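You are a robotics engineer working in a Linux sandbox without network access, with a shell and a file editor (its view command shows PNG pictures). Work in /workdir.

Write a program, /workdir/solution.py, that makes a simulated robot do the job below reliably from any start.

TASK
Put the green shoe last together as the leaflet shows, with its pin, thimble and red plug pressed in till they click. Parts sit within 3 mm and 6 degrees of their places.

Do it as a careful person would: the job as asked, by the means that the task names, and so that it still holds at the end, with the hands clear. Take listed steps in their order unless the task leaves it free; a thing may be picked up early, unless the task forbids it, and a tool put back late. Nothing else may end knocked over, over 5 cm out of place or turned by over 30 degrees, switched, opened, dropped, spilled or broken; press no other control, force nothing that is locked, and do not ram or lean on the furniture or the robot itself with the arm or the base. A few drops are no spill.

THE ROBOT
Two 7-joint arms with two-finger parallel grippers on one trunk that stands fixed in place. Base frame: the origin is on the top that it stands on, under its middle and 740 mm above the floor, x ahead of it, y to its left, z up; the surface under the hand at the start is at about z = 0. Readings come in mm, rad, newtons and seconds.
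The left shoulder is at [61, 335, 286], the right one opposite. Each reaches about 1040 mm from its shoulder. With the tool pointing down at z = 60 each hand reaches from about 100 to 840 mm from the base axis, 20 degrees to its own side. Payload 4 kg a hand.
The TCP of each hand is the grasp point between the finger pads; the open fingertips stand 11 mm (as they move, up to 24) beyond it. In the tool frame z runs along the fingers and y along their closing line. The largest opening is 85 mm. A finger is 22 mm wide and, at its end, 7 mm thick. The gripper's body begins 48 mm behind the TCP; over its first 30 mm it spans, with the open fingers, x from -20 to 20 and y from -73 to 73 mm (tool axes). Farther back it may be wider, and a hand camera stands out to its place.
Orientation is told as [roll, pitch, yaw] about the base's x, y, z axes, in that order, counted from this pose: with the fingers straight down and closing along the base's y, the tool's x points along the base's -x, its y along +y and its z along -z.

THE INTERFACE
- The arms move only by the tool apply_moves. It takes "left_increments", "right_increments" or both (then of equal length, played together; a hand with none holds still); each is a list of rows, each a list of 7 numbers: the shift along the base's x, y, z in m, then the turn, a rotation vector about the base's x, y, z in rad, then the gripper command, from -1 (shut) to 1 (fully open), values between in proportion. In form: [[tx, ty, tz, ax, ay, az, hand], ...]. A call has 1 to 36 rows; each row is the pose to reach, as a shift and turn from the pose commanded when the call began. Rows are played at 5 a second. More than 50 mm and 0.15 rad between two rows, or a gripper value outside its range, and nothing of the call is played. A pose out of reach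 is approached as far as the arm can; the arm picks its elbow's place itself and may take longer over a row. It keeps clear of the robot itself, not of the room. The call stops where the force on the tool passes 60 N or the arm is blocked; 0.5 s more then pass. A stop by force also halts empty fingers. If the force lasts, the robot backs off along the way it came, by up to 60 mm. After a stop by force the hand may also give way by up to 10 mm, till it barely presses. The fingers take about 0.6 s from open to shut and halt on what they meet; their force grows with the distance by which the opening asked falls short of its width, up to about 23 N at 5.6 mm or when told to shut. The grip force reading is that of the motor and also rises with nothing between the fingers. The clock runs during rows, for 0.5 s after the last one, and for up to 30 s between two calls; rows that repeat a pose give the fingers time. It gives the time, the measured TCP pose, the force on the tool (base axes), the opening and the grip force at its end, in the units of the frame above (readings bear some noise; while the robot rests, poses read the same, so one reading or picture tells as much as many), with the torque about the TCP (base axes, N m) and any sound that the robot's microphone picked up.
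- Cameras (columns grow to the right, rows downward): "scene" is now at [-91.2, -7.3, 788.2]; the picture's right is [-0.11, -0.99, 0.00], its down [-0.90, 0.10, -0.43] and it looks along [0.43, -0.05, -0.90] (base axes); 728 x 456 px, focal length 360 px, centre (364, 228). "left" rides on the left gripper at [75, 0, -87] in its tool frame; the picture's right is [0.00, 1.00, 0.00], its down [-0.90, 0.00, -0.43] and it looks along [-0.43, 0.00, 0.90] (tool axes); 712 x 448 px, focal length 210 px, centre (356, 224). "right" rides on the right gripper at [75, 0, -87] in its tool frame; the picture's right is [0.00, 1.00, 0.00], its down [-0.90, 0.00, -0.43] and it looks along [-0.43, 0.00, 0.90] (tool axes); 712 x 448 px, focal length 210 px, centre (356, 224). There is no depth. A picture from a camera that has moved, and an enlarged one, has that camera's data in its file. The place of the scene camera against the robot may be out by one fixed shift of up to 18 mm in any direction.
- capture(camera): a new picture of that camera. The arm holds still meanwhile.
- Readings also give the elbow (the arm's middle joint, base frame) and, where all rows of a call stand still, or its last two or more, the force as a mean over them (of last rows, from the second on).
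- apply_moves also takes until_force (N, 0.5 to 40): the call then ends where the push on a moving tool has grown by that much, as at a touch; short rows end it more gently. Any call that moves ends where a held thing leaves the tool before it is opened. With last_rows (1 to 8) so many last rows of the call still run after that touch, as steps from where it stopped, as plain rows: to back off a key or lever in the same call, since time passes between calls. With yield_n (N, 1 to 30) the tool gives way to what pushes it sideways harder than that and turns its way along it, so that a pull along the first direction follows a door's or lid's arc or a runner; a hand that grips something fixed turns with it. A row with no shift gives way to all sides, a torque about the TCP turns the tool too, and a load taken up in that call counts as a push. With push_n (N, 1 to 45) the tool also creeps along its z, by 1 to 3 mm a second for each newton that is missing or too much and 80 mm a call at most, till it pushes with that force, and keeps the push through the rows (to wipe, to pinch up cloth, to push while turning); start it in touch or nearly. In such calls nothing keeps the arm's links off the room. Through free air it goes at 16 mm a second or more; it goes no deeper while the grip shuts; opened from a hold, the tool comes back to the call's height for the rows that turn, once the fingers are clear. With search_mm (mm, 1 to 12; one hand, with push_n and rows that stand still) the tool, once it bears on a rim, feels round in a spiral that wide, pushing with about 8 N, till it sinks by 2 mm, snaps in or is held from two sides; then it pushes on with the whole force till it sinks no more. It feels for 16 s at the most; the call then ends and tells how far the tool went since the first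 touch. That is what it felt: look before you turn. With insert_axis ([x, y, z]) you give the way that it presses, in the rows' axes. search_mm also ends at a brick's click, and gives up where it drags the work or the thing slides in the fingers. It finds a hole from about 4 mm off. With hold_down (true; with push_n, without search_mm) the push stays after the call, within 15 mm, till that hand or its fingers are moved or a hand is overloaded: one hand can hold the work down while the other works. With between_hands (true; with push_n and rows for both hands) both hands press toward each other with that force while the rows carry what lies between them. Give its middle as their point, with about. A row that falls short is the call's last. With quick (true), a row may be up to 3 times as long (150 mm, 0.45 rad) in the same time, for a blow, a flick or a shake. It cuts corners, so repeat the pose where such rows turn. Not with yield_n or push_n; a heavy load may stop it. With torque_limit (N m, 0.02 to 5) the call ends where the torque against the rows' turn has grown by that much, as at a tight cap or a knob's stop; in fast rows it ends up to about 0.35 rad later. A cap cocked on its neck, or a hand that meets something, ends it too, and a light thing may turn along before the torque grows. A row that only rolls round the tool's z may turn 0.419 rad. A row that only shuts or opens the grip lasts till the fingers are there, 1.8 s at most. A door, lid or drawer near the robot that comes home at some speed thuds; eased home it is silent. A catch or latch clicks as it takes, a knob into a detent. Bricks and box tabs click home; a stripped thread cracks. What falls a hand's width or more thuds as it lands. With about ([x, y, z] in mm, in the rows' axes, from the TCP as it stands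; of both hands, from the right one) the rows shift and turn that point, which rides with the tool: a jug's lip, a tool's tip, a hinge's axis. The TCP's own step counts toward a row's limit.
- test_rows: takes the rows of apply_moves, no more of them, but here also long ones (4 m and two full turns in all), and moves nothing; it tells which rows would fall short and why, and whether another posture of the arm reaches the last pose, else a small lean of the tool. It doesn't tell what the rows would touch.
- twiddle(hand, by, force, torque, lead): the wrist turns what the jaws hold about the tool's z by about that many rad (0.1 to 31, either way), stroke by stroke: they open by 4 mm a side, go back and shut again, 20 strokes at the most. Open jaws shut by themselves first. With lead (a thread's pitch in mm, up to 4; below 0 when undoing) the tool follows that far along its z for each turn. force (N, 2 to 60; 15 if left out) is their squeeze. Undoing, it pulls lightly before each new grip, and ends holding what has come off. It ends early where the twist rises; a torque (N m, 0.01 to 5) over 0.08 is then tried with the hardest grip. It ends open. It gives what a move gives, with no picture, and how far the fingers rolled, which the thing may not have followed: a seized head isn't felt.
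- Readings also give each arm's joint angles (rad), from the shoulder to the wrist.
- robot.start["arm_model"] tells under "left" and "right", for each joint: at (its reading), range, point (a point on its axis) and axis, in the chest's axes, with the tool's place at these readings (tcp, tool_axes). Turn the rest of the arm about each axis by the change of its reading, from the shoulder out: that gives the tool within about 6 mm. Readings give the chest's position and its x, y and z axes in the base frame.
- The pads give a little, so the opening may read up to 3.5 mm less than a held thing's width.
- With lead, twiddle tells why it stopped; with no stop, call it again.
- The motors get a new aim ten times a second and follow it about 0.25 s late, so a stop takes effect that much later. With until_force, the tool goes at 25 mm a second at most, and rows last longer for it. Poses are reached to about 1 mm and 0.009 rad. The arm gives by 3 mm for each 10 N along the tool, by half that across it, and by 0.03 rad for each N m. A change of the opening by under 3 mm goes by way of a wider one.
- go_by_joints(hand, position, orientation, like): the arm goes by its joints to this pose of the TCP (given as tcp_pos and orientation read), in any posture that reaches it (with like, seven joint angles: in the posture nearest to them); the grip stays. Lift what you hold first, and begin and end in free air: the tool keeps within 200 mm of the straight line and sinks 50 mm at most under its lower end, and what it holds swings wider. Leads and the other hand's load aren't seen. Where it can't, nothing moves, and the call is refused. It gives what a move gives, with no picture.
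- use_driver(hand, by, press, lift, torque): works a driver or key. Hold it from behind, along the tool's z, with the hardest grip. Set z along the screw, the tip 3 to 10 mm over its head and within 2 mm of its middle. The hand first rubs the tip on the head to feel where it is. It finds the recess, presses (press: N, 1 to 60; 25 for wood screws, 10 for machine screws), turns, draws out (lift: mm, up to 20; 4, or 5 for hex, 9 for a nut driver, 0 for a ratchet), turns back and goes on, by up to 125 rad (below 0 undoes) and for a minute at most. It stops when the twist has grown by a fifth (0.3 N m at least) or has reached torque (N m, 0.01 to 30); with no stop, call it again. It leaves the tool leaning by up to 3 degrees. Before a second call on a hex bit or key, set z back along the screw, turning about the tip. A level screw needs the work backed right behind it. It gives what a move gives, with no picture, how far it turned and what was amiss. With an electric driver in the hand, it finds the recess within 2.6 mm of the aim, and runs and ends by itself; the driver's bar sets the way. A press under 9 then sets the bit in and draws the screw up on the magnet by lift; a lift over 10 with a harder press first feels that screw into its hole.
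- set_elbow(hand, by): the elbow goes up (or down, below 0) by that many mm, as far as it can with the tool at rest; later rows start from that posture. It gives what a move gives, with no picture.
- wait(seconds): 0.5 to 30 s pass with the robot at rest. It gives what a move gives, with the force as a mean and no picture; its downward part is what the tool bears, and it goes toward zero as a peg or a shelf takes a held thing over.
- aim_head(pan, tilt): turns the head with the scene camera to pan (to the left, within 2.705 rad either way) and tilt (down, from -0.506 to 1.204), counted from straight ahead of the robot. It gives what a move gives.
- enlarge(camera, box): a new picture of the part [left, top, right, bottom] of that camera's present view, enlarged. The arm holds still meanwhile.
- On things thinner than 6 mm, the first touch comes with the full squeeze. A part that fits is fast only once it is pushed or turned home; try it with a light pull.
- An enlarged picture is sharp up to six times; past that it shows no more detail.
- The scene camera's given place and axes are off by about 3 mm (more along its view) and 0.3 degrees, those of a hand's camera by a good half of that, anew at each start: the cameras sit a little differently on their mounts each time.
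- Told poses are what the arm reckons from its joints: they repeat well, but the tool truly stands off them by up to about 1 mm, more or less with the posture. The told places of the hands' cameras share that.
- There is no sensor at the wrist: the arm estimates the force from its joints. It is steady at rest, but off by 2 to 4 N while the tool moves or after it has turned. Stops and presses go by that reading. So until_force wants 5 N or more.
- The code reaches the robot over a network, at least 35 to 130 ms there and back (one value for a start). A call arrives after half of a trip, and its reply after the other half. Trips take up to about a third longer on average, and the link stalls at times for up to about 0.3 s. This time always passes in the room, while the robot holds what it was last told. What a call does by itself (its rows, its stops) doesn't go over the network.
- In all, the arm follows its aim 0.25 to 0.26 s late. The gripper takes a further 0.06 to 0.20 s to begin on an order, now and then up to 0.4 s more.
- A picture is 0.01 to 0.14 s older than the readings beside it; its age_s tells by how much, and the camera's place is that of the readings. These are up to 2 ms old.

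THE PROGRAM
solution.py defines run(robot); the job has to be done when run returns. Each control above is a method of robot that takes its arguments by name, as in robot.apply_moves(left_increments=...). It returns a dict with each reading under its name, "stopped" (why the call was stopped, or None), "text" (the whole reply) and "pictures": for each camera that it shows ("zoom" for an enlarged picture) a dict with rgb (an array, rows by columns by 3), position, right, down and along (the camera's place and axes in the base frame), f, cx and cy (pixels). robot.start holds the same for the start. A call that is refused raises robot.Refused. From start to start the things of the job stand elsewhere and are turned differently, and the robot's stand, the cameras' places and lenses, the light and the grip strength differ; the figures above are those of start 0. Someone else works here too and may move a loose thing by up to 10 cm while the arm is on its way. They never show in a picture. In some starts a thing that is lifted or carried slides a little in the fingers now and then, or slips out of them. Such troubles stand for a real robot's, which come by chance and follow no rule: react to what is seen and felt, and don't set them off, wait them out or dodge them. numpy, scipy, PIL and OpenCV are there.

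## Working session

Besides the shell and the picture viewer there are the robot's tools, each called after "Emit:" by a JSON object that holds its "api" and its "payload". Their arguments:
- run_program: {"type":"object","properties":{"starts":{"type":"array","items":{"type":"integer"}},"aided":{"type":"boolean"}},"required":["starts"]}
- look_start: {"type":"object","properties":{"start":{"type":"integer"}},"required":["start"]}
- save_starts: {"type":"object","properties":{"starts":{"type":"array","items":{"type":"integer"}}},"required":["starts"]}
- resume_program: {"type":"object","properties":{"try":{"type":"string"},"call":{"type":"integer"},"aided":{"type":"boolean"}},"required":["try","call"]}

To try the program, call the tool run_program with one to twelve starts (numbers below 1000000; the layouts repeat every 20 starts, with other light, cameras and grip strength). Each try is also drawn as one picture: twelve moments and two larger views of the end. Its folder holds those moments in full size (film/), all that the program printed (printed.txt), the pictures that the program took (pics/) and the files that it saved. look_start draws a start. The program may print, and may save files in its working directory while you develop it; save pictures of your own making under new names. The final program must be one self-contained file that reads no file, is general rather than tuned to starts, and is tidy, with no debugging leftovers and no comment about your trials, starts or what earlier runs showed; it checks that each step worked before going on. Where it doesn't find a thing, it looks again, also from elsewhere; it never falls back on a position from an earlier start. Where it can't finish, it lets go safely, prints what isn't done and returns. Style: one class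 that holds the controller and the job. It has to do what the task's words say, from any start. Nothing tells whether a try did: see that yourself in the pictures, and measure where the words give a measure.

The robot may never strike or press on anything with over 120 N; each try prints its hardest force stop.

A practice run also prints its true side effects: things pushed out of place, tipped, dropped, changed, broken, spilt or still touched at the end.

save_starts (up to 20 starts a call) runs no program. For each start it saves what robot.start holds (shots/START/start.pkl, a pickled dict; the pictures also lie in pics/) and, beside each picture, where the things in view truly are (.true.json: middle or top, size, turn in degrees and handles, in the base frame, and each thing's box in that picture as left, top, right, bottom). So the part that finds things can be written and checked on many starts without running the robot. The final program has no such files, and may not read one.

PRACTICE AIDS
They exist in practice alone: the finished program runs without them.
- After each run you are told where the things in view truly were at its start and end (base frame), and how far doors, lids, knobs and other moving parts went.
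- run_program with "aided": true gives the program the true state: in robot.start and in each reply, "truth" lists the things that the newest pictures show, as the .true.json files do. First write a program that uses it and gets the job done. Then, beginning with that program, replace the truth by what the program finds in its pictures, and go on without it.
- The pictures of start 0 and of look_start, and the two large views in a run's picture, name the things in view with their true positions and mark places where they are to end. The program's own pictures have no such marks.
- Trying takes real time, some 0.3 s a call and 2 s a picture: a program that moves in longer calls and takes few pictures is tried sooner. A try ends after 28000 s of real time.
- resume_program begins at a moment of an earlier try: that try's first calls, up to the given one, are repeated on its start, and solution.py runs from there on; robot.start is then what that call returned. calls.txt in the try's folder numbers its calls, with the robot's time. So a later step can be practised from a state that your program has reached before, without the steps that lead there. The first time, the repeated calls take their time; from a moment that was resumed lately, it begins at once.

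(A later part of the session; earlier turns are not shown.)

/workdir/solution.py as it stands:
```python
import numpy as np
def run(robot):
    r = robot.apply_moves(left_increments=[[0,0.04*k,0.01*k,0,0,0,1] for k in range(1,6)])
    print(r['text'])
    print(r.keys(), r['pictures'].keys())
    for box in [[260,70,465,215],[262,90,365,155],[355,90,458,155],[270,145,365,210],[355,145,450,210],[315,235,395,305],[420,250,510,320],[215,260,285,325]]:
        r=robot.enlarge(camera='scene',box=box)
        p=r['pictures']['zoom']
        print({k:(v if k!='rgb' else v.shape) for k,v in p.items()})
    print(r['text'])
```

```bash
cd /workdir; ls -R runs; cat runs/002_start3/calls.txt; head -c 2500 runs/002_start3/printed.txt; python3 -c "
from PIL import Image
import glob
fs=sorted(glob.glob('runs/002_start3/pics/*zoom*.png'))
print(fs)
W,H=728,456
im=Image.new('RGB',(W*2,H*2))
for i in range(4): im.paste(Image.open(fs[1+i]),((i%2)*W,(i//2)*H))
im.save('/tmp/a.png')
im=Image.new('RGB',(W*2,H*2))
for i,j in enumerate([0,5,6,7]): im.paste(Image.open(fs[j]),((i%2)*W,(i//2)*H))
im.save('/tmp/b.png')
"
```

```text
runs:
002_start3

runs/002_start3:
calls.txt
film
film.png
pics
printed.txt
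solution.py

runs/002_start3/film:
00_0s.png
01_0s.png
02_0s.png
03_0s.png
04_0s.png
05_0s.png
06_3s.png
07_3s.png
08_3s.png
09_3s.png
10_3s.png
11_3s.png

runs/002_start3/pics:
000_left.json
000_left.png
000_right.json
000_right.png
000_scene.json
000_scene.png
002_zoom.json
002_zoom.png
003_zoom.json
003_zoom.png
004_zoom.json
004_zoom.png
005_zoom.json
005_zoom.png
006_zoom.json
006_zoom.png
007_zoom.json
007_zoom.png
008_zoom.json
008_zoom.png
009_zoom.json
009_zoom.png
1 2.3 s apply_moves
2 2.4 s enlarge
3 2.5 s enlarge
4 2.5 s enlarge
5 2.6 s enlarge
6 2.6 s enlarge
7 2.7 s enlarge
8 2.8 s enlarge
9 2.9 s enlarge
time: 2.3
left_tcp_pos: [538.1, 281.2, 353.3]
left_orientation: [0.0, 0.0, 0.0]
left_force: [1.0, -1.2, 0.5]
left_ft_torque: [0.25, -0.02, -0.24]
left_gripper_width: 85.3
left_grip_force: 0.2
left_joint angles: [-0.175, 0.447, -0.468, 1.183, 0.197, 1.555, 2.887]
left_elbow: [234.9, 366.9, 667.0]
right_tcp_pos: [495.3, -317.9, 291.4]
right_orientation: [0.0, -0.002, 0.0]
right_force: [1.5, -2.2, 1.9]
right_ft_torque: [0.4, 0.16, -0.08]
right_gripper_width: 85.3
right_grip_force: 0.0
right_joint angles: [-0.684, 0.576, -1.189, 1.496, 0.536, 1.429, 2.618]
right_elbow: [227.9, -478.9, 642.1]
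left joints allow a turn about the tool's z of: [0.175, -6.283]
chest position: [-0.0, 0.0, 285.6]
chest axes: [[1.0, 0.0, 0.0], [0.0, 1.0, 0.0], [0.0, 0.0, 1.0]]
head pan, tilt: [-0.019, 1.028]
dict_keys(['stopped', 'text', 'time', 'left_tcp_pos', 'left_orientation', 'left_force', 'left_ft_torque', 'left_gripper_width', 'left_grip_force', 'left_joint angles', 'left_elbow', 'right_tcp_pos', 'right_orientation', 'right_force', 'right_ft_torque', 'right_gripper_width', 'right_grip_force', 'right_joint angles', 'right_elbow', "left joints allow a turn about the tool's z of", 'chest position', 'chest axes', 'head pan, tilt', 'truth', 'pictures']) dict_keys([])
{'position': array([-82.8,  -1.5, 795.1]), 'right': array([-0.0194, -0.9998,  0.    ]), 'down': array([-0.8564,  0.0166, -0.516 ]), 'along': array([ 0.5159, -0.01  , -0.8566]), 'f': 1165.5, 'cx': 368.7, 'cy': 496.9, 'age_s': 0.042, 'rgb': (456, 728, 3)}
{'position': array([-82.8,  -1.5, 795.1]), 'right': array([-0.0194, -0.9998,  0.    ]), 'down': array([-0.8564,  0.0166, -0.516 ]), 'along': array([ 0.5159, -0.01  , -0.8566]), 'f': 2599.9, 'cx': 718.3, 'cy': 968.1, 'age_s': 0.045, 'rgb': (456, 728, 3)}
{'position': array([-82.8,  -1.5, 795.1]), 'right': array([-0.0194, -0.9998,  0.    ]), 'down': array([-0.8564,  0.0166, -0.516 ]), 'along': array([ 0.5159, -0.01  , -0.8566]), 'f': 2599.9, 'cx': 65.8, 'cy': 968.1, 'age_s': 0.038, 'rgb': (456, 728, 3)}
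{'position': array([-82.8,  -1.5, 795.1]), 'right': array([-0.0194, -0.9998,  0.    ]), 'down': array([-0.8564,  0.0166, -0.516 ]), 'along': array([ 0.5159, -0.01  , -0.8566]), 'f': 2599.9, 'cx': 690.2, 'cy': 582.3, 'age_s': 0.041, 'rgb': (456, 728, 3)}
{'position': array([-82.8,  -1.5, 795.1]), 'right': array([-0.0194, -0.9998,  0.    ]), 'down': array([-0.8564,  0.0166, -0.516 ]), 'along': array([ 0.5159, -0.01  , -0.8566]), 'f': 2599.9, 'cx': 93.9, 'cy': 582.3, 'age_s': 0['runs/002_start3/pics/002_zoom.png', 'runs/002_start3/pics/003_zoom.png', 'runs/002_start3/pics/004_zoom.png', 'runs/002_start3/pics/005_zoom.png', 'runs/002_start3/pics/006_zoom.png', 'runs/002_start3/pics/007_zoom.png', 'runs/002_start3/pics/008_zoom.png', 'runs/002_start3/pics/009_zoom.png']
```

View /tmp/a.png

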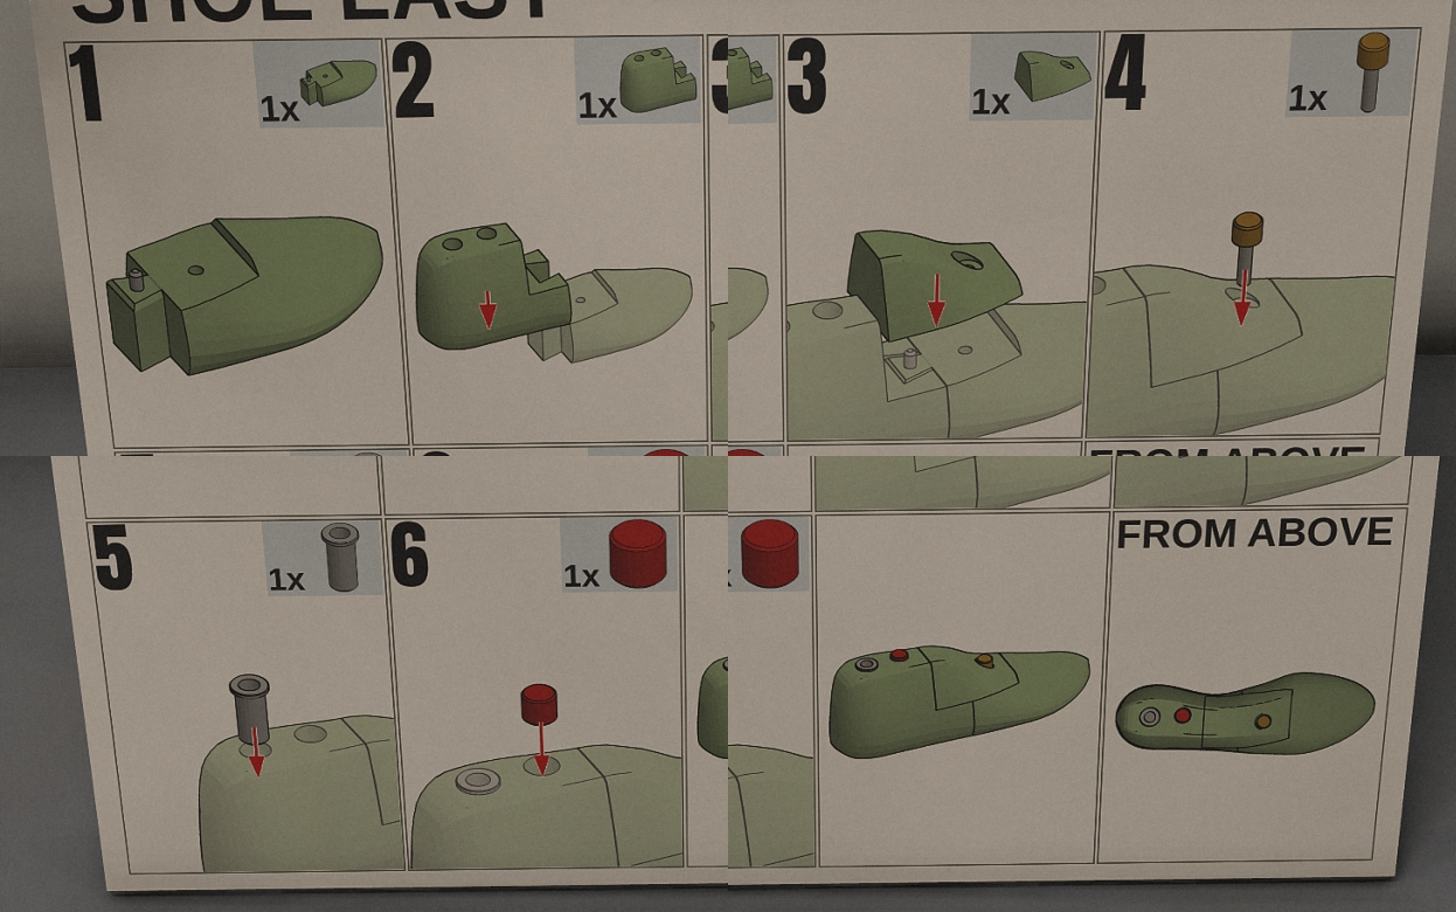

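View /tmp/b.png

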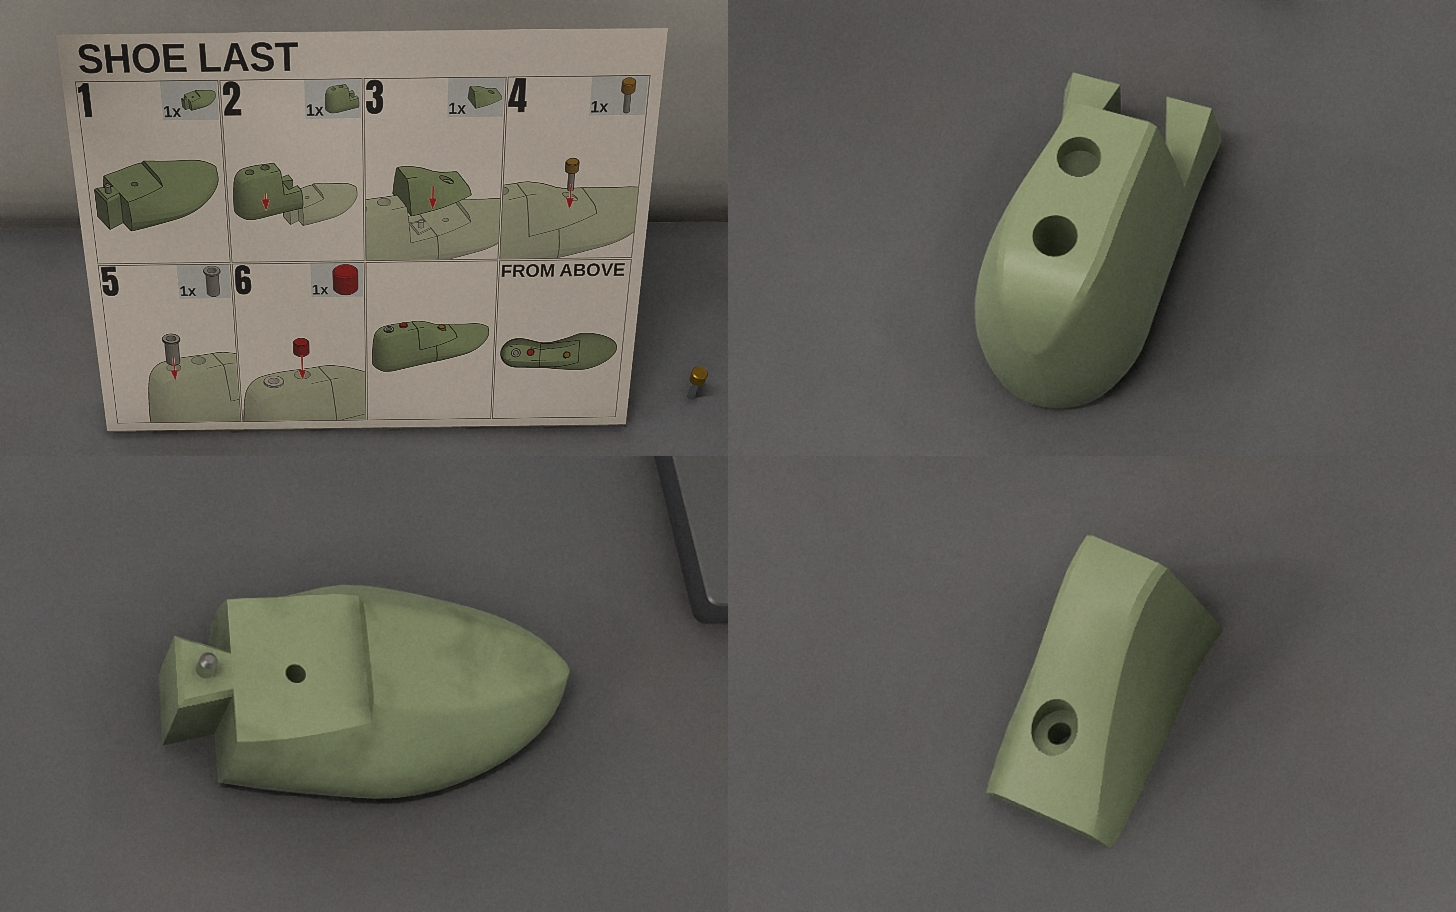

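```bash
mkdir -p /workdir/dev; cd /workdir/dev; cat > base.py <<'EOF'
import numpy as np, pickle, time
from scipy.spatial.transform import Rotation as Rot
R0 = np.diag([-1.0, 1.0, -1.0])
CAM_T = np.array([75.0, 0, -87.0])
def rz(a): return Rot.from_euler('z', a).as_matrix()
def ry(a): return Rot.from_euler('y', a).as_matrix()
def rx(a): return Rot.from_euler('x', a).as_matrix()
def tool(yaw, pitch=0.0, roll=0.0): return rz(yaw) @ ry(pitch) @ rx(roll) @ R0
def project(p, X):
    d = np.atleast_2d(X) - p['position']
    z = d @ p['along']
    return np.stack([p['cx'] + p['f'] * (d @ p['right']) / z, p['cy'] + p['f'] * (d @ p['down']) / z], -1)
class Bot:
    def __init__(s, robot):
        s.r = robot; s.last = robot.start; s.grip = {'left': 1.0, 'right': 1.0}
        s.log = []
        s.yaw = {h: s.last[h + '_orientation'][2] for h in ('left', 'right')}
        s.truth = {t['name']: t for t in robot.start.get('truth', [])} if isinstance(robot.start.get('truth'), list) else {}
        s.cmd = {h: s.pose(h) for h in ('left', 'right')}
    def pose(s, h):
        return np.array(s.last[h + '_tcp_pos'], float), Rot.from_euler('xyz', s.last[h + '_orientation']).as_matrix() @ R0
    def call(s, name, **k):
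        r = getattr(s.r, name)(**k)
        if 'left_tcp_pos' in r: s.last = r
        return r
    def go(s, h, pos, yaw=None, pitch=0.0, roll=0.0, grip=None, step=35.0, astep=0.14, hold=0, **kw):
        p0, Rs = s.cmd[h]
        y0 = s.yaw[h]
        if yaw is None: yaw = y0
        if grip is not None: s.grip[h] = grip
        pos = np.array(pos, float)
        t0 = Rot.from_matrix(rz(-y0) @ Rs @ R0.T).as_rotvec()
        t1 = Rot.from_matrix(ry(pitch) @ rx(roll)).as_rotvec()
        n = int(max(1, np.ceil(np.linalg.norm(pos - p0) / step), np.ceil((abs(yaw - y0) + np.linalg.norm(t1 - t0)) / astep)))
        way = [(p0 + (pos - p0) * k / n, rz(y0 + (yaw - y0) * k / n) @ Rot.from_rotvec(t0 + (t1 - t0) * k / n).as_matrix() @ R0) for k in range(1, n + 1)]
        way += [way[-1]] * hold
        r = None
        for i in range(0, len(way), 20):
            pc, Rc = s.cmd[h]
            rows = [[*((p - pc) / 1000), *Rot.from_matrix(R @ Rc.T).as_rotvec(), s.grip[h]] for p, R in way[i:i + 20]]
            rows = [[float(v) for v in x] for x in rows]
            r = s.call('apply_moves', **{h + '_increments': rows}, **kw)
            s.cmd[h] = way[i:i + 20][-1]
            if r['stopped']:
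                print('STOP', r['stopped']); s.cmd[h] = s.pose(h); break
        s.yaw[h] = yaw
        e = s.pose(h)[0] - pos
        if np.linalg.norm(e) > 3 and not r['stopped']:
            print('short', h, e.round(1), r['text'][-300:])
        return r
    def campic(s, h):
        p, R = s.pose(h)
        a = np.radians(25.45)
        return dict(position=p + R @ CAM_T, right=R @ [0, 1, 0], down=R @ [-np.cos(a), 0, -np.sin(a)], along=R @ [-np.sin(a), 0, np.cos(a)],
                    f=s.r.start['pictures'][h]['f'], cx=356, cy=224)
    def zoom(s, h, X, rad, tag=''):
        c = s.campic(h)
        pts = np.array(X) + rad * np.vstack([np.eye(3), -np.eye(3)])
        uv = project(c, pts)
        lo, hi = uv.min(0), uv.max(0)
        box = [int(max(0, lo[0])), int(max(0, lo[1])), int(min(712, hi[0])), int(min(448, hi[1]))]
        r = s.call('enlarge', camera=h, box=box)
        s.log.append(dict(tag=tag, hand=h, pose=s.pose(h), pic=r['pictures']['zoom'], joints=s.last[h + '_joint angles']))
        return r['pictures']['zoom']
    def shot(s, h, tag=''):
        r = s.call('capture', camera=h)
        s.log.append(dict(tag=tag, hand=h, pose=s.pose(h) if h != 'scene' else None, pic=r['pictures'][h]))
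        return r['pictures'][h]
    def save(s):
        pickle.dump(s.log, open('log.pkl', 'wb'))
    def state(s, h, tag=''):
        L = s.last
        print(tag, 't', L['time'], 'pos', L[h + '_tcp_pos'], 'ori', L[h + '_orientation'], 'F', L[h + '_force'], 'w', L[h + '_gripper_width'], 'g', L[h + '_grip_force'], 'stop', L['stopped'])
EOF
cat > e1.py <<'EOF'
def run(robot):
    b = Bot(robot)
    print(type(robot.start['truth']), str(robot.start['truth'])[:600])
    T = {'fore': (232, -223, 23), 'heel': (263, 22, 39), 'inst': (218, 252, 21)}
    try:
        for h, names in (('right', ['fore']), ('left', ['heel', 'inst'])):
            home = b.pose(h)[0]
            b.go(h, [home[0], home[1], 330], 0.5)
            for nm in names:
                X = np.array(T[nm], float)
                b.go(h, [X[0], X[1], 250], 1.2)
                for yaw in np.radians([90, 180, 270] if h == 'left' else [90, 180, 270]):
                    R = tool(yaw)
                    for off in ([0, 0], [0, 150], [0, -150], [-85, 0], [40,0]):
                        cam = X + rz(yaw) @ [off[0], off[1], 0]
                        cam[2] = 215 if abs(off[1]) < 1 else 195
                        p = cam - R @ CAM_T
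                        if p[0] > 380 and p[1] > -290 and p[1]<290: continue
                        if np.hypot(p[0], p[1]) < 190 or np.hypot(p[0] - 60, abs(p[1]) - 335) < 200 or p[0] < 130: continue
                        b.go(h, p, yaw)
                        b.state(h, nm)
                        b.zoom(h, X, 72 if nm != 'inst' else 48, nm)
                b.shot(h, 'wide')
                b.go(h, [X[0] + 60, X[1], 250], yaw)
            b.go(h, [330, 420 * (1 if h == 'left' else -1), 330], 3.0)
    finally:
        b.save()
EOF
cat base.py e1.py > ../solution.py
```

```text
(no output)
```

Emit:
{"api": "run_program", "payload": {"starts": [3], "aided": true}}

```text
start 3: the program ran to its end; ended at 65 s after 51 calls; force stops 0; side effects: none; picture: runs/003_start3/film.png
truly, at the start (base frame, mm): last forepart middle [232.0, -223.0, 23.0], turned -93.0 degrees; last heel part middle [263.0, 22.0, 39.0], turned -17.0 degrees; instep block middle [218.0, 252.0, 21.0], turned 157.0 degrees; lock pin middle [486.0, -267.0, 17.0], turned -1.0 degrees; steel thimble middle [379.0, -48.0, 16.0], turned -129.0 degrees; size plug middle [177.0, -372.0, 7.0], turned -166.0 degrees; leaflet middle [551.0, 1.0, 133.0], turned -90.0 degrees; fittings holder middle [326.0, -370.0, 8.0], turned -90.0 degrees; parts bin middle [551.0, -575.0, 63.0], turned -94.0 degrees
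truly, at the end (base frame, mm): last forepart middle [232.0, -223.0, 23.0], turned -93.0 degrees; last heel part middle [194.0, -45.0, 39.0], turned -2.0 degrees; instep block middle [218.0, 252.0, 21.0], turned 157.0 degrees; lock pin middle [486.0, -267.0, 17.0], turned -1.0 degrees; steel thimble middle [379.0, -48.0, 16.0], turned -129.0 degrees; size plug middle [177.0, -372.0, 7.0], turned -166.0 degrees; fittings holder middle [326.0, -370.0, 8.0], turned -90.0 degrees
.5   20.2] right_joint angles: [0.62, 1.283, -2.08, 2.353, 1.004, 1.709, 2.609]
right_elbow: [396.0, -108.9, 410.9]
right joints allow a turn about the tool's z of: [6.283, -0.698]
chest position: [-0.0, 0.0, 285.6]
chest axes: [[1.0, 0.0, 0.0], [0.0, 1.0, 0.0], [0.0, 0.0, 1.0]]
head pan, tilt: [-0.019, 1.028]
fore t 11.3 pos [86.6, -95.5, 148.2] ori [-0.002, 0.005, 2.555] F [3.4, 2.2, -1.0] w 85.3 g 0.0 stop None
short right [-145.3  117.3   20.8] ght_joint angles: [0.412, 1.176, -2.374, 2.073, 0.777, 1.979, 2.871]
right_elbow: [421.1, -190.0, 451.0]
right joints allow a turn about the tool's z of: [6.283, -0.175]
chest position: [-0.0, 0.0, 285.6]
chest axes: [[1.0, 0.0, 0.0], [0.0, 1.0, 0.0], [0.0, 0.0, 1.0]]
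head pan, tilt: [-0.019, 1.028]
short right [-145.   118.1   20.4] ght_joint angles: [-0.876, 0.887, -2.632, 2.026, 0.41, 1.906, 2.204]
right_elbow: [254.0, -590.0, 554.2]
right joints allow a turn about the tool's z of: [6.283, -0.698]
chest position: [-0.0, 0.0, 285.6]
chest axes: [[1.0, 0.0, 0.0], [0.0, 1.0, 0.0], [0.0, 0.0, 1.0]]
head pan, tilt: [-0.019, 1.028]
heel t 21.4 pos [263.1, 97.4, 127.6] ori [0.005, -0.003, 1.576] F [-1.5, -0.4, 0.0] w 85.3 g 0.1 stop None
heel t 22.6 pos [262.8, 11.5, 128.3] ori [0.003, -0.007, 1.574] F [-1.6, -0.1, -0.9] w 85.3 g 0.1 stop None
heel t 24.0 pos [262.3, 137.7, 128.2] ori [0.002, 0.001, 1.573] F [-0.8, -1.9, -0.1] w 85.3 g 0.0 stop None
heel t 27.3 pos [187.2, -128.6, 107.8] ori [-0.003, 0.003, 3.138] F [-2.3, -1.7, -1.0] w 85.3 g 0.1 stop None
heel t 30.3 pos [188.0, 171.7, 108.8] ori [0.002, -0.004, 3.142] F [-2.5, -1.9, -1.8] w 85.3 g 0.1 stop None
heel t 31.9 pos [272.8, 21.6, 127.3] ori [-0.002, -0.005, 3.142] F [-1.6, -1.2, -1.6] w 85.3 g 0.1 stop None
heel t 35.0 pos [262.7, -53.2, 128.0] ori [-0.001, -0.003, -1.571] F [-1.8, -1.6, -0.6] w 85.3 g 0.0 stop None
heel t 36.3 pos [262.7, 32.1, 128.6] ori [-0.002, -0.007, -1.571] F [-1.6, -1.6, -1.2] w 85.3 g 0.0 stop None
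heel t 37.7 pos [262.4, -93.3, 127.9] ori [0.0, 0.0, -1.572] F [0.7, -1.0, -1.5] w 85.3 g 0.0 stop None
inst t 48.2 pos [368.1, 327.6, 107.7] ori [0.001, 0.002, 1.574] F [-1.5, -1.8, -1.7] w 85.3 g 0.0 stop None
inst t 54.1 pos [217.6, 176.8, 127.7] ori [0.0, 0.0, -1.571] F [-1.4, -0.4, -1.5] w 85.3 g 0.0 stop None
inst t 55.9 pos [367.8, 176.7, 107.5] ori [-0.003, -0.002, -1.573] F [-2.4, -2.0, -0.4] w 85.3 g 0.0 stop None
inst t 59.6 pos [217.6, 137.5, 128.4] ori [0.002, -0.002, -1.573] F [-0.6, -2.0, -2.1] w 85.3 g 0.1 stop None
```

```bash
cd /workdir; ls runs/003_start3; cut -c1-260 runs/003_start3/printed.txt | head -40; cat > dev/sheet.py <<'EOF'
import sys, pickle, numpy as np, cv2
def sheet(imgs, out, cols=3, w=None):
    H,W=imgs[0].shape[:2]
    if w: imgs=[cv2.resize(i,(w,int(w*H/W)),interpolation=cv2.INTER_AREA) for i in imgs]; H,W=imgs[0].shape[:2]
    rows=(len(imgs)+cols-1)//cols
    S=np.zeros((rows*H,cols*W,3),np.uint8)
    for k,i in enumerate(imgs):
        S[k//cols*H:k//cols*H+H,k%cols*W:k%cols*W+W]=cv2.resize(i,(W,H))
    cv2.imwrite(out,S[...,::-1])
def lab(i,t):
    i=np.ascontiguousarray(i).copy(); cv2.putText(i,str(t),(5,25),0,0.8,(255,255,0),2); return i
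if __name__=='__main__':
    L=pickle.load(open(sys.argv[1],'rb'))
    idx=eval(sys.argv[2]) if len(sys.argv)>2 and sys.argv[2]!='all' else range(len(L))
    sheet([lab(L[k]['pic']['rgb'],f"{k} {L[k]['tag']}") for k in idx],'/tmp/s.png',int(sys.argv[3]) if len(sys.argv)>3 else 4,int(sys.argv[4]) if len(sys.argv)>4 else 480)
EOF
python3 dev/sheet.py runs/003_start3/log.pkl all 5 380
```

```text
calls.txt
film
film.png
log.pkl
pics
printed.txt
solution.py
<class 'list'> [{'name': 'last forepart', 'centre': [232.0, -223.0, 23.0], 'size': [136.0, 75.0, 45.0], 'yaw': -93.0, 'tilt': 0, 'foot_top_z': [0.0, 45.0]}, {'name': 'last heel part', 'centre': [263.0, 22.0, 39.0], 'size': [109.0, 63.0, 78.0], 'yaw': -17.0, 't
fore t 5.4 pos [231.9, -147.9, 127.6] ori [0.0, 0.001, 1.567] F [4.4, -0.2, -2.0] w 85.3 g 0.1 stop None
fore t 6.5 pos [231.7, -107.6, 127.5] ori [0.0, 0.001, 1.567] F [3.7, 0.1, -1.2] w 85.3 g 0.0 stop None
short right [-4.4 42.7  0.2] r as the arm can: row 8 (row 8: joint 6, 7 at its end (1 is at the shoulder); short by 5.0 mm and 0.07 rad)
right joints allow a turn about the tool's z of: [6.283, 0.0]
chest position: [-0.0, 0.0, 285.6]
chest axes: [[1.0, 0.0, 0.0], [0.0, 1.0, 0.0], [0.0, 0.0, 1.0]]
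head pan, tilt: [-0.019, 1.028]
fore t 8.8 pos [237.6, -180.3, 128.2] ori [-0.004, -0.002, 2.548] F [2.7, 2.9, -0.4] w 85.3 g 0.1 stop None
short right [-144.5  117.8   20.3] as the arm can: row 1 (row 1: joint 6, 7 at its end (1 is at the shoulder); short by 14.0 mm and 0.122 rad)
right joints allow a turn about the tool's z of: [6.283, 0.0]
chest position: [-0.0, 0.0, 285.6]
chest axes: [[1.0, 0.0, 0.0], [0.0, 1.0, 0.0], [0.0, 0.0, 1.0]]
head pan, tilt: [-0.019, 1.028]
fore t 9.6 pos [237.5, -180.2, 128.3] ori [-0.002, 0.0, 2.555] F [3.9, 2.7, 0.3] w 85.3 g 0.1 stop None
short right [-145.4  117.5   20.2] right_joint angles: [0.62, 1.283, -2.08, 2.353, 1.004, 1.709, 2.609]
right_elbow: [396.0, -108.9, 410.9]
right joints allow a turn about the tool's z of: [6.283, -0.698]
chest position: [-0.0, 0.0, 285.6]
chest axes: [[1.0, 0.0, 0.0], [0.0, 1.0, 0.0], [0.0, 0.0, 1.0]]
head pan, tilt: [-0.019, 1.028]
fore t 11.3 pos [86.6, -95.5, 148.2] ori [-0.002, 0.005, 2.555] F [3.4, 2.2, -1.0] w 85.3 g 0.0 stop None
short right [-145.3  117.3   20.8] ght_joint angles: [0.412, 1.176, -2.374, 2.073, 0.777, 1.979, 2.871]
right_elbow: [421.1, -190.0, 451.0]
right joints allow a turn about the tool's z of: [6.283, -0.175]
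chest position: [-0.0, 0.0, 285.6]
chest axes: [[1.0, 0.0, 0.0], [0.0, 1.0, 0.0], [0.0, 0.0, 1.0]]
head pan, tilt: [-0.019, 1.028]
short right [-145.   118.1   20.4] ght_joint angles: [-0.876, 0.887, -2.632, 2.026, 0.41, 1.906, 2.204]
right_elbow: [254.0, -590.0, 554.2]
right joints allow a turn about the tool's z of: [6.283, -0.698]
chest position: [-0.0, 0.0, 285.6]
chest axes: [[1.0, 0.0, 0.0], [0.0, 1.0, 0.0], [0.0, 0.0, 1.0]]
head pan, tilt: [-0.019, 1.028]
heel t 21.4 pos [263.1, 97.4, 127.6] ori [0.005, -0.003, 1.576] F [-1.5, -0.4, 0.0] w 85.3 g 0.1 stop None
heel t 22.6 pos [262.8, 11.5, 128.3] ori [0.003, -0.007, 1.574] F [-1.6, -0.1, -0.9] w 85.3 g 0.1 stop None
heel t 24.0 pos [262.3, 137.7, 128.2] ori [0.002, 0.001, 1.573] F [-0.8, -1.9, -0.1] w 85.3 g 0.0 stop None
heel t 27.3 pos [187.2, -128.6, 107.8] ori [-0.003, 0.003, 3.138] F [-2.3, -1.7, -1.0] w 85.3 g 0.1 stop None
heel t 30.3 pos [188.0, 171.7, 108.8] ori [0.002, -0.004, 3.142] F [-2.5, -1.9, -1.8] w 85.3 g 0.1 stop None
heel t 31.9 pos [272.8, 21.6, 127.3] ori [-0.002, -0.005, 3.142] F [-1.6, -1.2, -1.6] w 85.3 g 0.1 stop None
```

View /tmp/s.png

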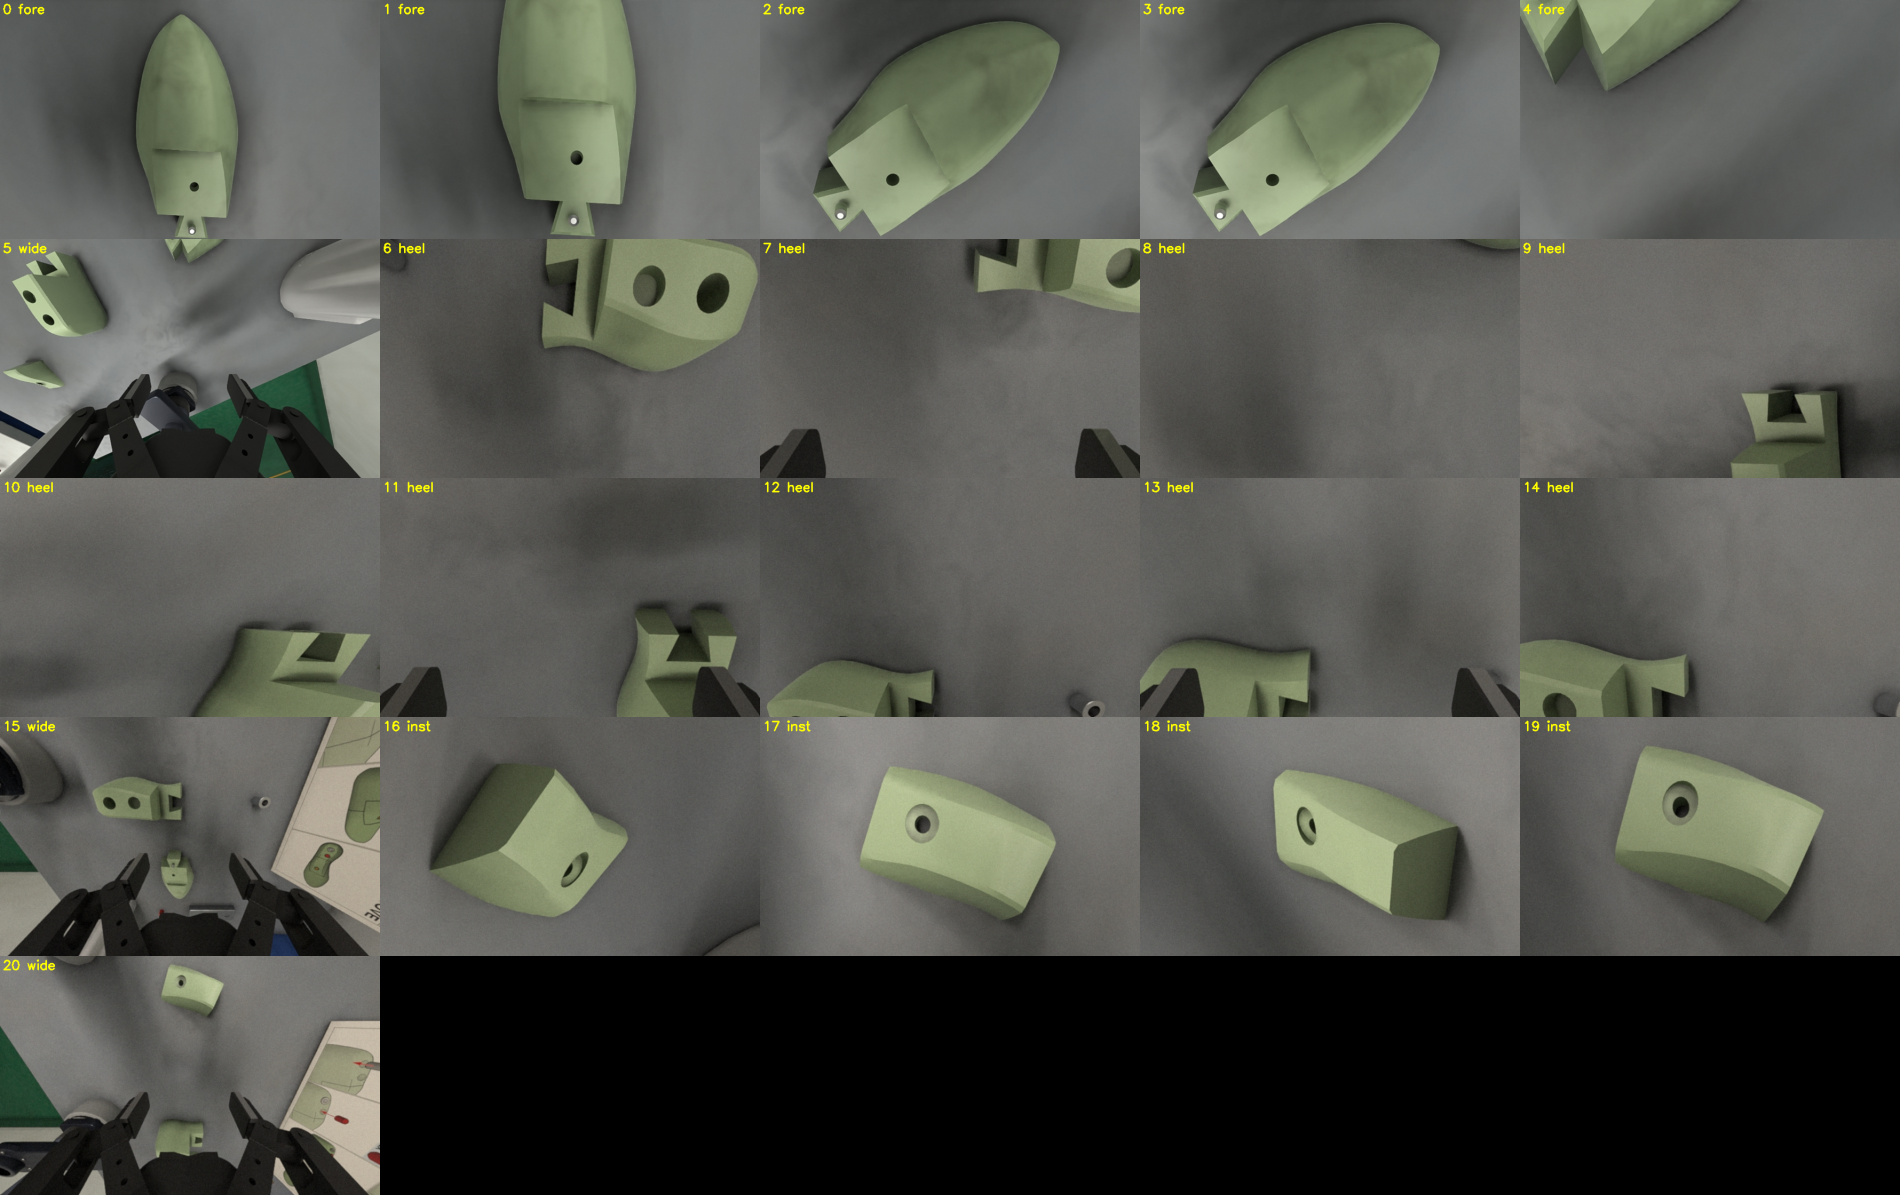

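View /workdir/runs/003_start3/film.png

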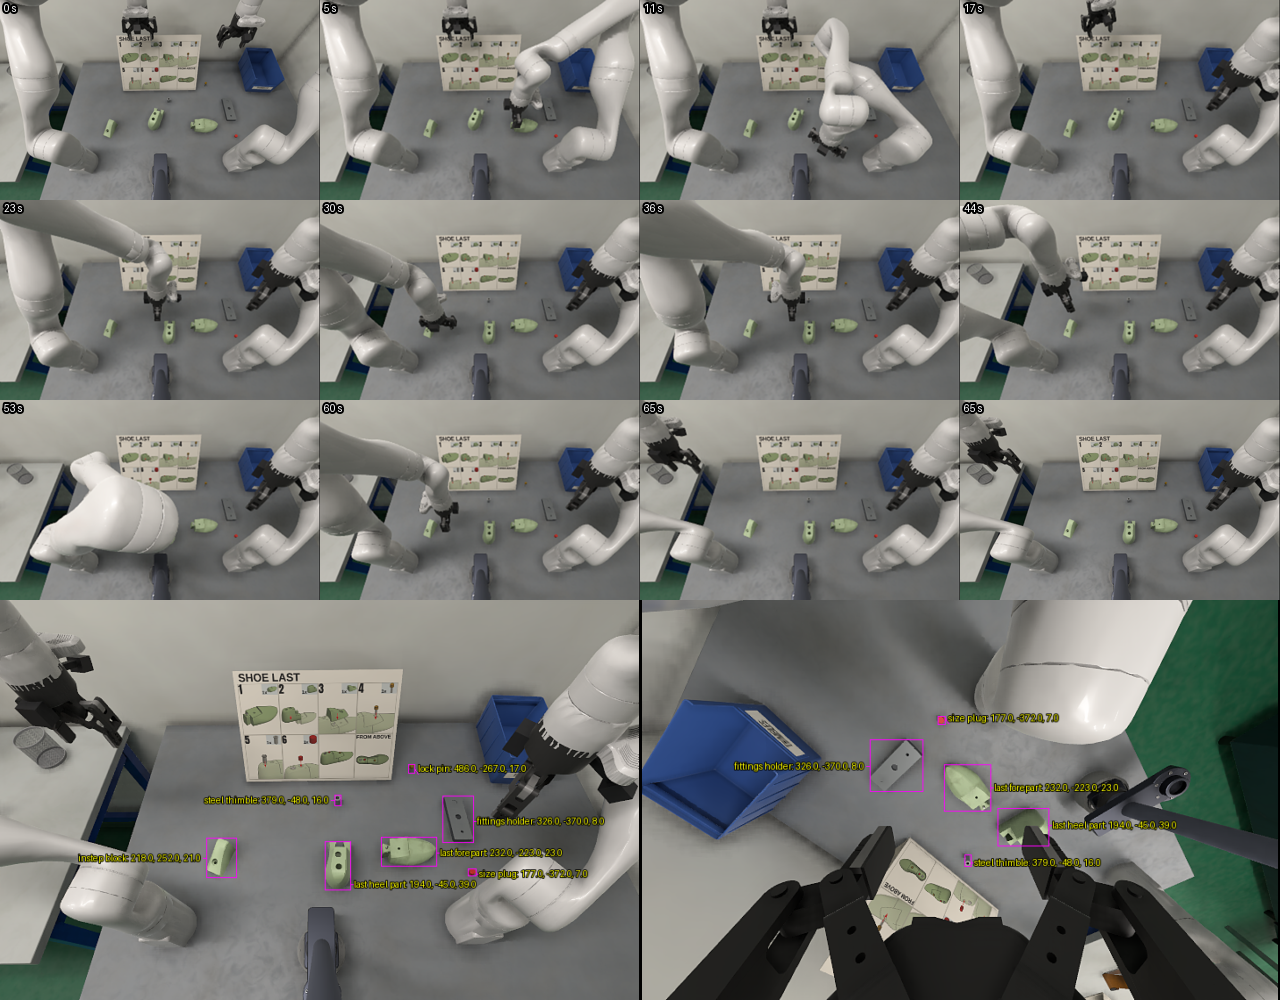

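```bash
cd /workdir; cat > /tmp/q.py <<'EOF'
import pickle, numpy as np, cv2, json, sys
sys.path.insert(0,'dev')
from sheet import *
ims=[]
for i in (10,7,16,4):
    s=pickle.load(open(f'shots/{i}/start.pkl','rb')); p=s['pictures']['scene']
    xs=np.arange(900,-500,-2.5); ys=np.arange(900,-1000,-2.5)
    X,Y=np.meshgrid(xs,ys,indexing='ij')
    d=np.stack([X,Y,0*X],-1)-p['position']; z=d@p['along']
    u=p['cx']+p['f']*(d@p['right'])/z; v=p['cy']+p['f']*(d@p['down'])/z
    im=cv2.remap(p['rgb'],u.astype('f4'),v.astype('f4'),1)
    for x in range(-400,900,200):
        r=int((900-x)/2.5); cv2.line(im,(0,r),(800,r),(255,255,0),1); cv2.putText(im,str(x),(0,r-2),0,0.45,(255,255,0),1)
    for y in range(-800,900,200):
        c=int((900-y)/2.5); cv2.line(im,(c,0),(c,800),(255,255,0),1); cv2.putText(im,str(y),(c+2,550),0,0.45,(255,255,0),1)
    ims.append(lab(im,i))
sheet(ims,'/tmp/s.png',2)
EOF
python3 /tmp/q.py
```

```text
(no output)
```

View /tmp/s.png

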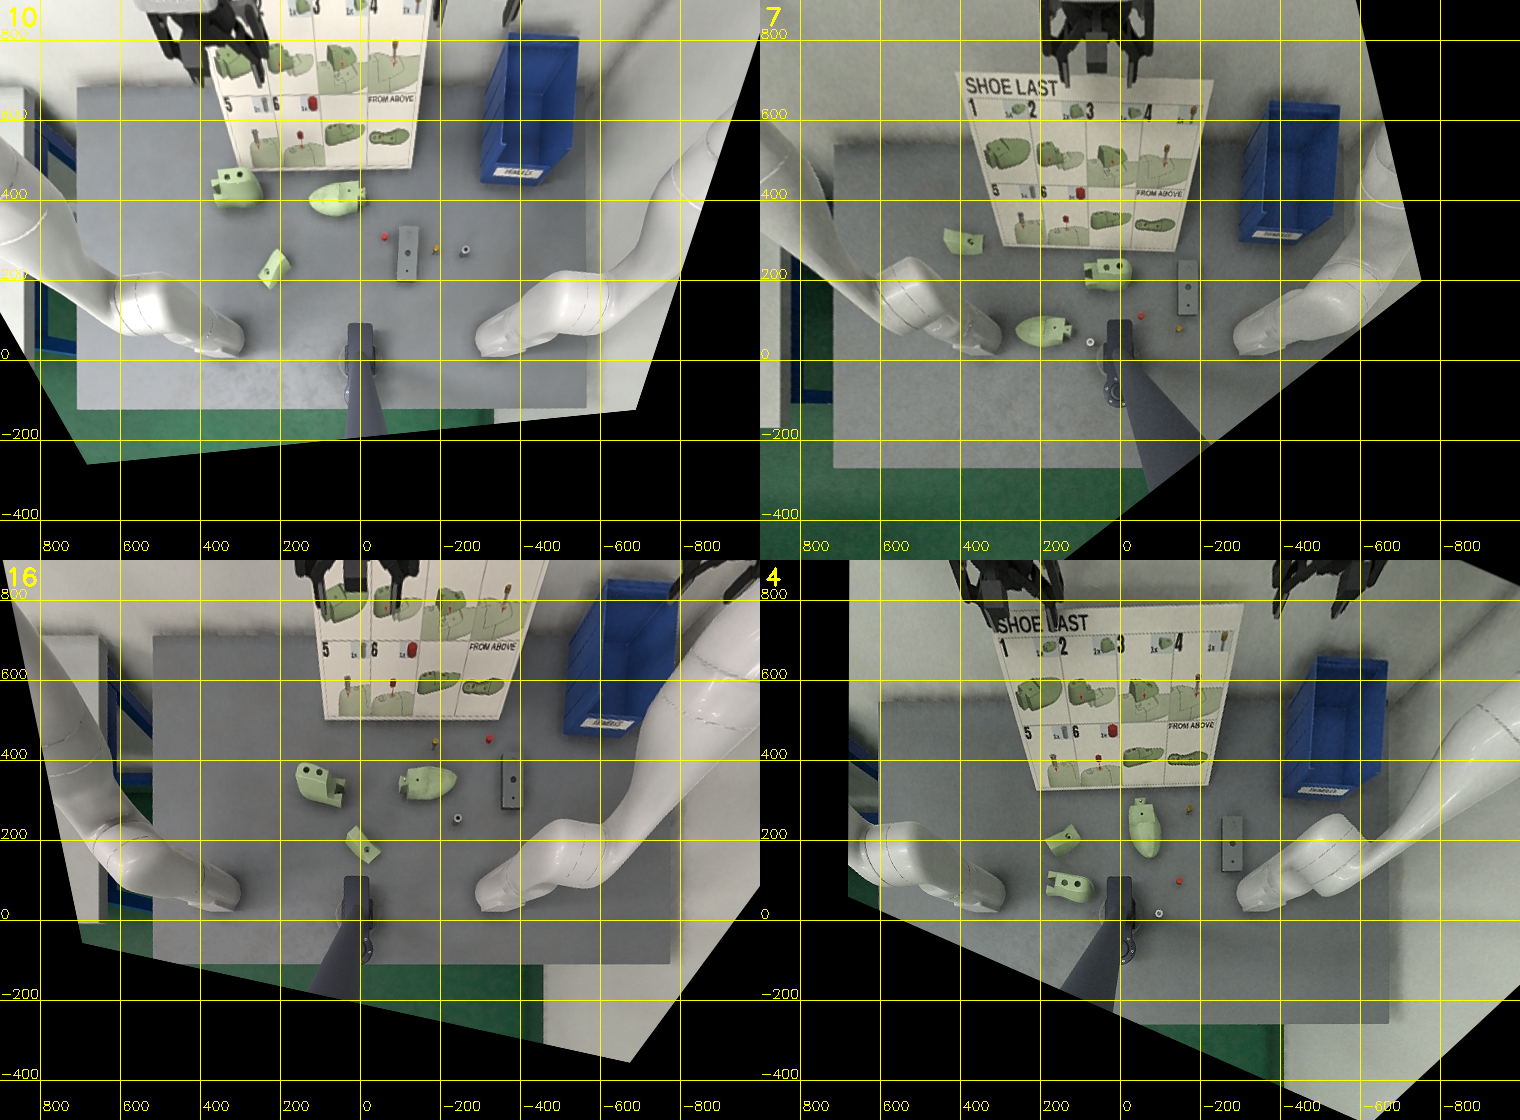

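```bash
cd /workdir/dev; python3 - <<'EOF'
s=open('base.py').read()
s=s.replace("""        s.yaw = {h: s.last[h + '_orientation'][2] for h in ('left', 'right')}
""","""        s.yaw = {h: s.unwrap(h) for h in ('left', 'right')}
""")
s=s.replace("""    def pose(s, h):""","""    def az(s, h, p): return np.arctan2(p[1] - (333 if h == 'left' else -333), p[0] - 60)
    def unwrap(s, h):
        y = s.last[h + '_orientation'][2]; j7 = s.last[h + '_joint angles'][6]
        psi = np.pi - j7 if h == 'left' else np.pi + j7
        return y + 2 * np.pi * round((s.az(h, s.last[h + '_tcp_pos']) + psi - y) / (2 * np.pi))
    def near(s, h, p, yaw):
        a = s.az(h, p)
        return a + (yaw - a) % (2 * np.pi)
    def pose(s, h):""")
s=s.replace("""        if 'left_tcp_pos' in r: s.last = r
""","""        if 'left_tcp_pos' in r: s.last = r
        for t in r.get('truth') or []: s.truth[t['name']] = t
""")
s=s.replace("""            print('short', h, e.round(1), r['text'][-300:])""","""            print('short', h, e.round(1), [l for l in r['text'].split('\\n') if 'row' in l])
            s.cmd[h] = s.pose(h); s.yaw[h] = s.unwrap(h)""")
s=s.replace("joints=s.last[h + '_joint angles']))","joints=s.last[h + '_joint angles'], truth=s.truth.get(tag)))")
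open('base.py','w').write(s)
EOF
cat > e2.py <<'EOF'
def run(robot):
    b = Bot(robot)
    rng = np.random.default_rng(int(abs(b.pose('left')[0][0]) * 10))
    RAD = {'last forepart': 76, 'last heel part': 68, 'instep block': 48, 'lock pin': 22, 'steel thimble': 22, 'size plug': 14}
    xl = b.truth['leaflet']['centre'][0] - 96
    try:
        for h in ('left', 'right'):
            sg = 1 if h == 'left' else -1
            p = b.pose(h)[0]
            b.go(h, [p[0], p[1], 340])
            q = [380, sg * 430, 340]
            b.go(h, q, b.az(h, q) + np.pi)
            b.call('set_elbow', hand=h, by=200); b.state(h); print(b.last[h + '_joint angles'], b.last[h + '_elbow'])
        for h in ('left', 'right'):
            sg = 1 if h == 'left' else -1
            b.go(h, [330, sg * 120, 300], b.az(h, [330, sg * 120]) + np.pi)
            poses = []
            for k in range(22):
                p = np.array([rng.uniform(215, xl - 90), sg * rng.uniform(-200, 230), rng.uniform(125, 165)])
                psi = 0.6 + (2 * np.pi - 1.2) * k / 21
                poses.append((p, b.az(h, p) + psi, rng.uniform(-0.12, 0.12), rng.uniform(-0.15, 0.15)))
            for p, yaw, pi_, ro in poses:
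                b.go(h, p, yaw, pi_, ro, hold=1)
                b.shot(h, 'wide')
                c = b.campic(h)
                for nm, rad in RAD.items():
                    if nm not in b.truth: continue
                    X = np.array(b.truth[nm]['centre'])
                    d = X - c['position']
                    if d @ c['along'] < 60 or np.linalg.norm(d) > (420 if rad > 30 else 240): continue
                    uv = project(c, X + 0.6 * rad * np.array([[1, 0, 0], [-1, 0, 0], [0, 1, 0], [0, -1, 0]]))
                    if uv[:, 0].min() < 0 or uv[:, 0].max() > 712 or uv[:, 1].min() < 0 or uv[:, 1].max() > 285: continue
                    b.zoom(h, X, rad, nm)
            print(b.last[h + '_joint angles'], b.last[h + '_elbow'])
            b.go(h, [330, sg * 120, 300], b.az(h, [330, sg * 120]) + np.pi)
            q = [380, sg * 430, 340]
            b.go(h, q, b.az(h, q) + np.pi)
    finally:
        b.save()
EOF
cat base.py e2.py > ../solution.py
```

```text
(no output)
```

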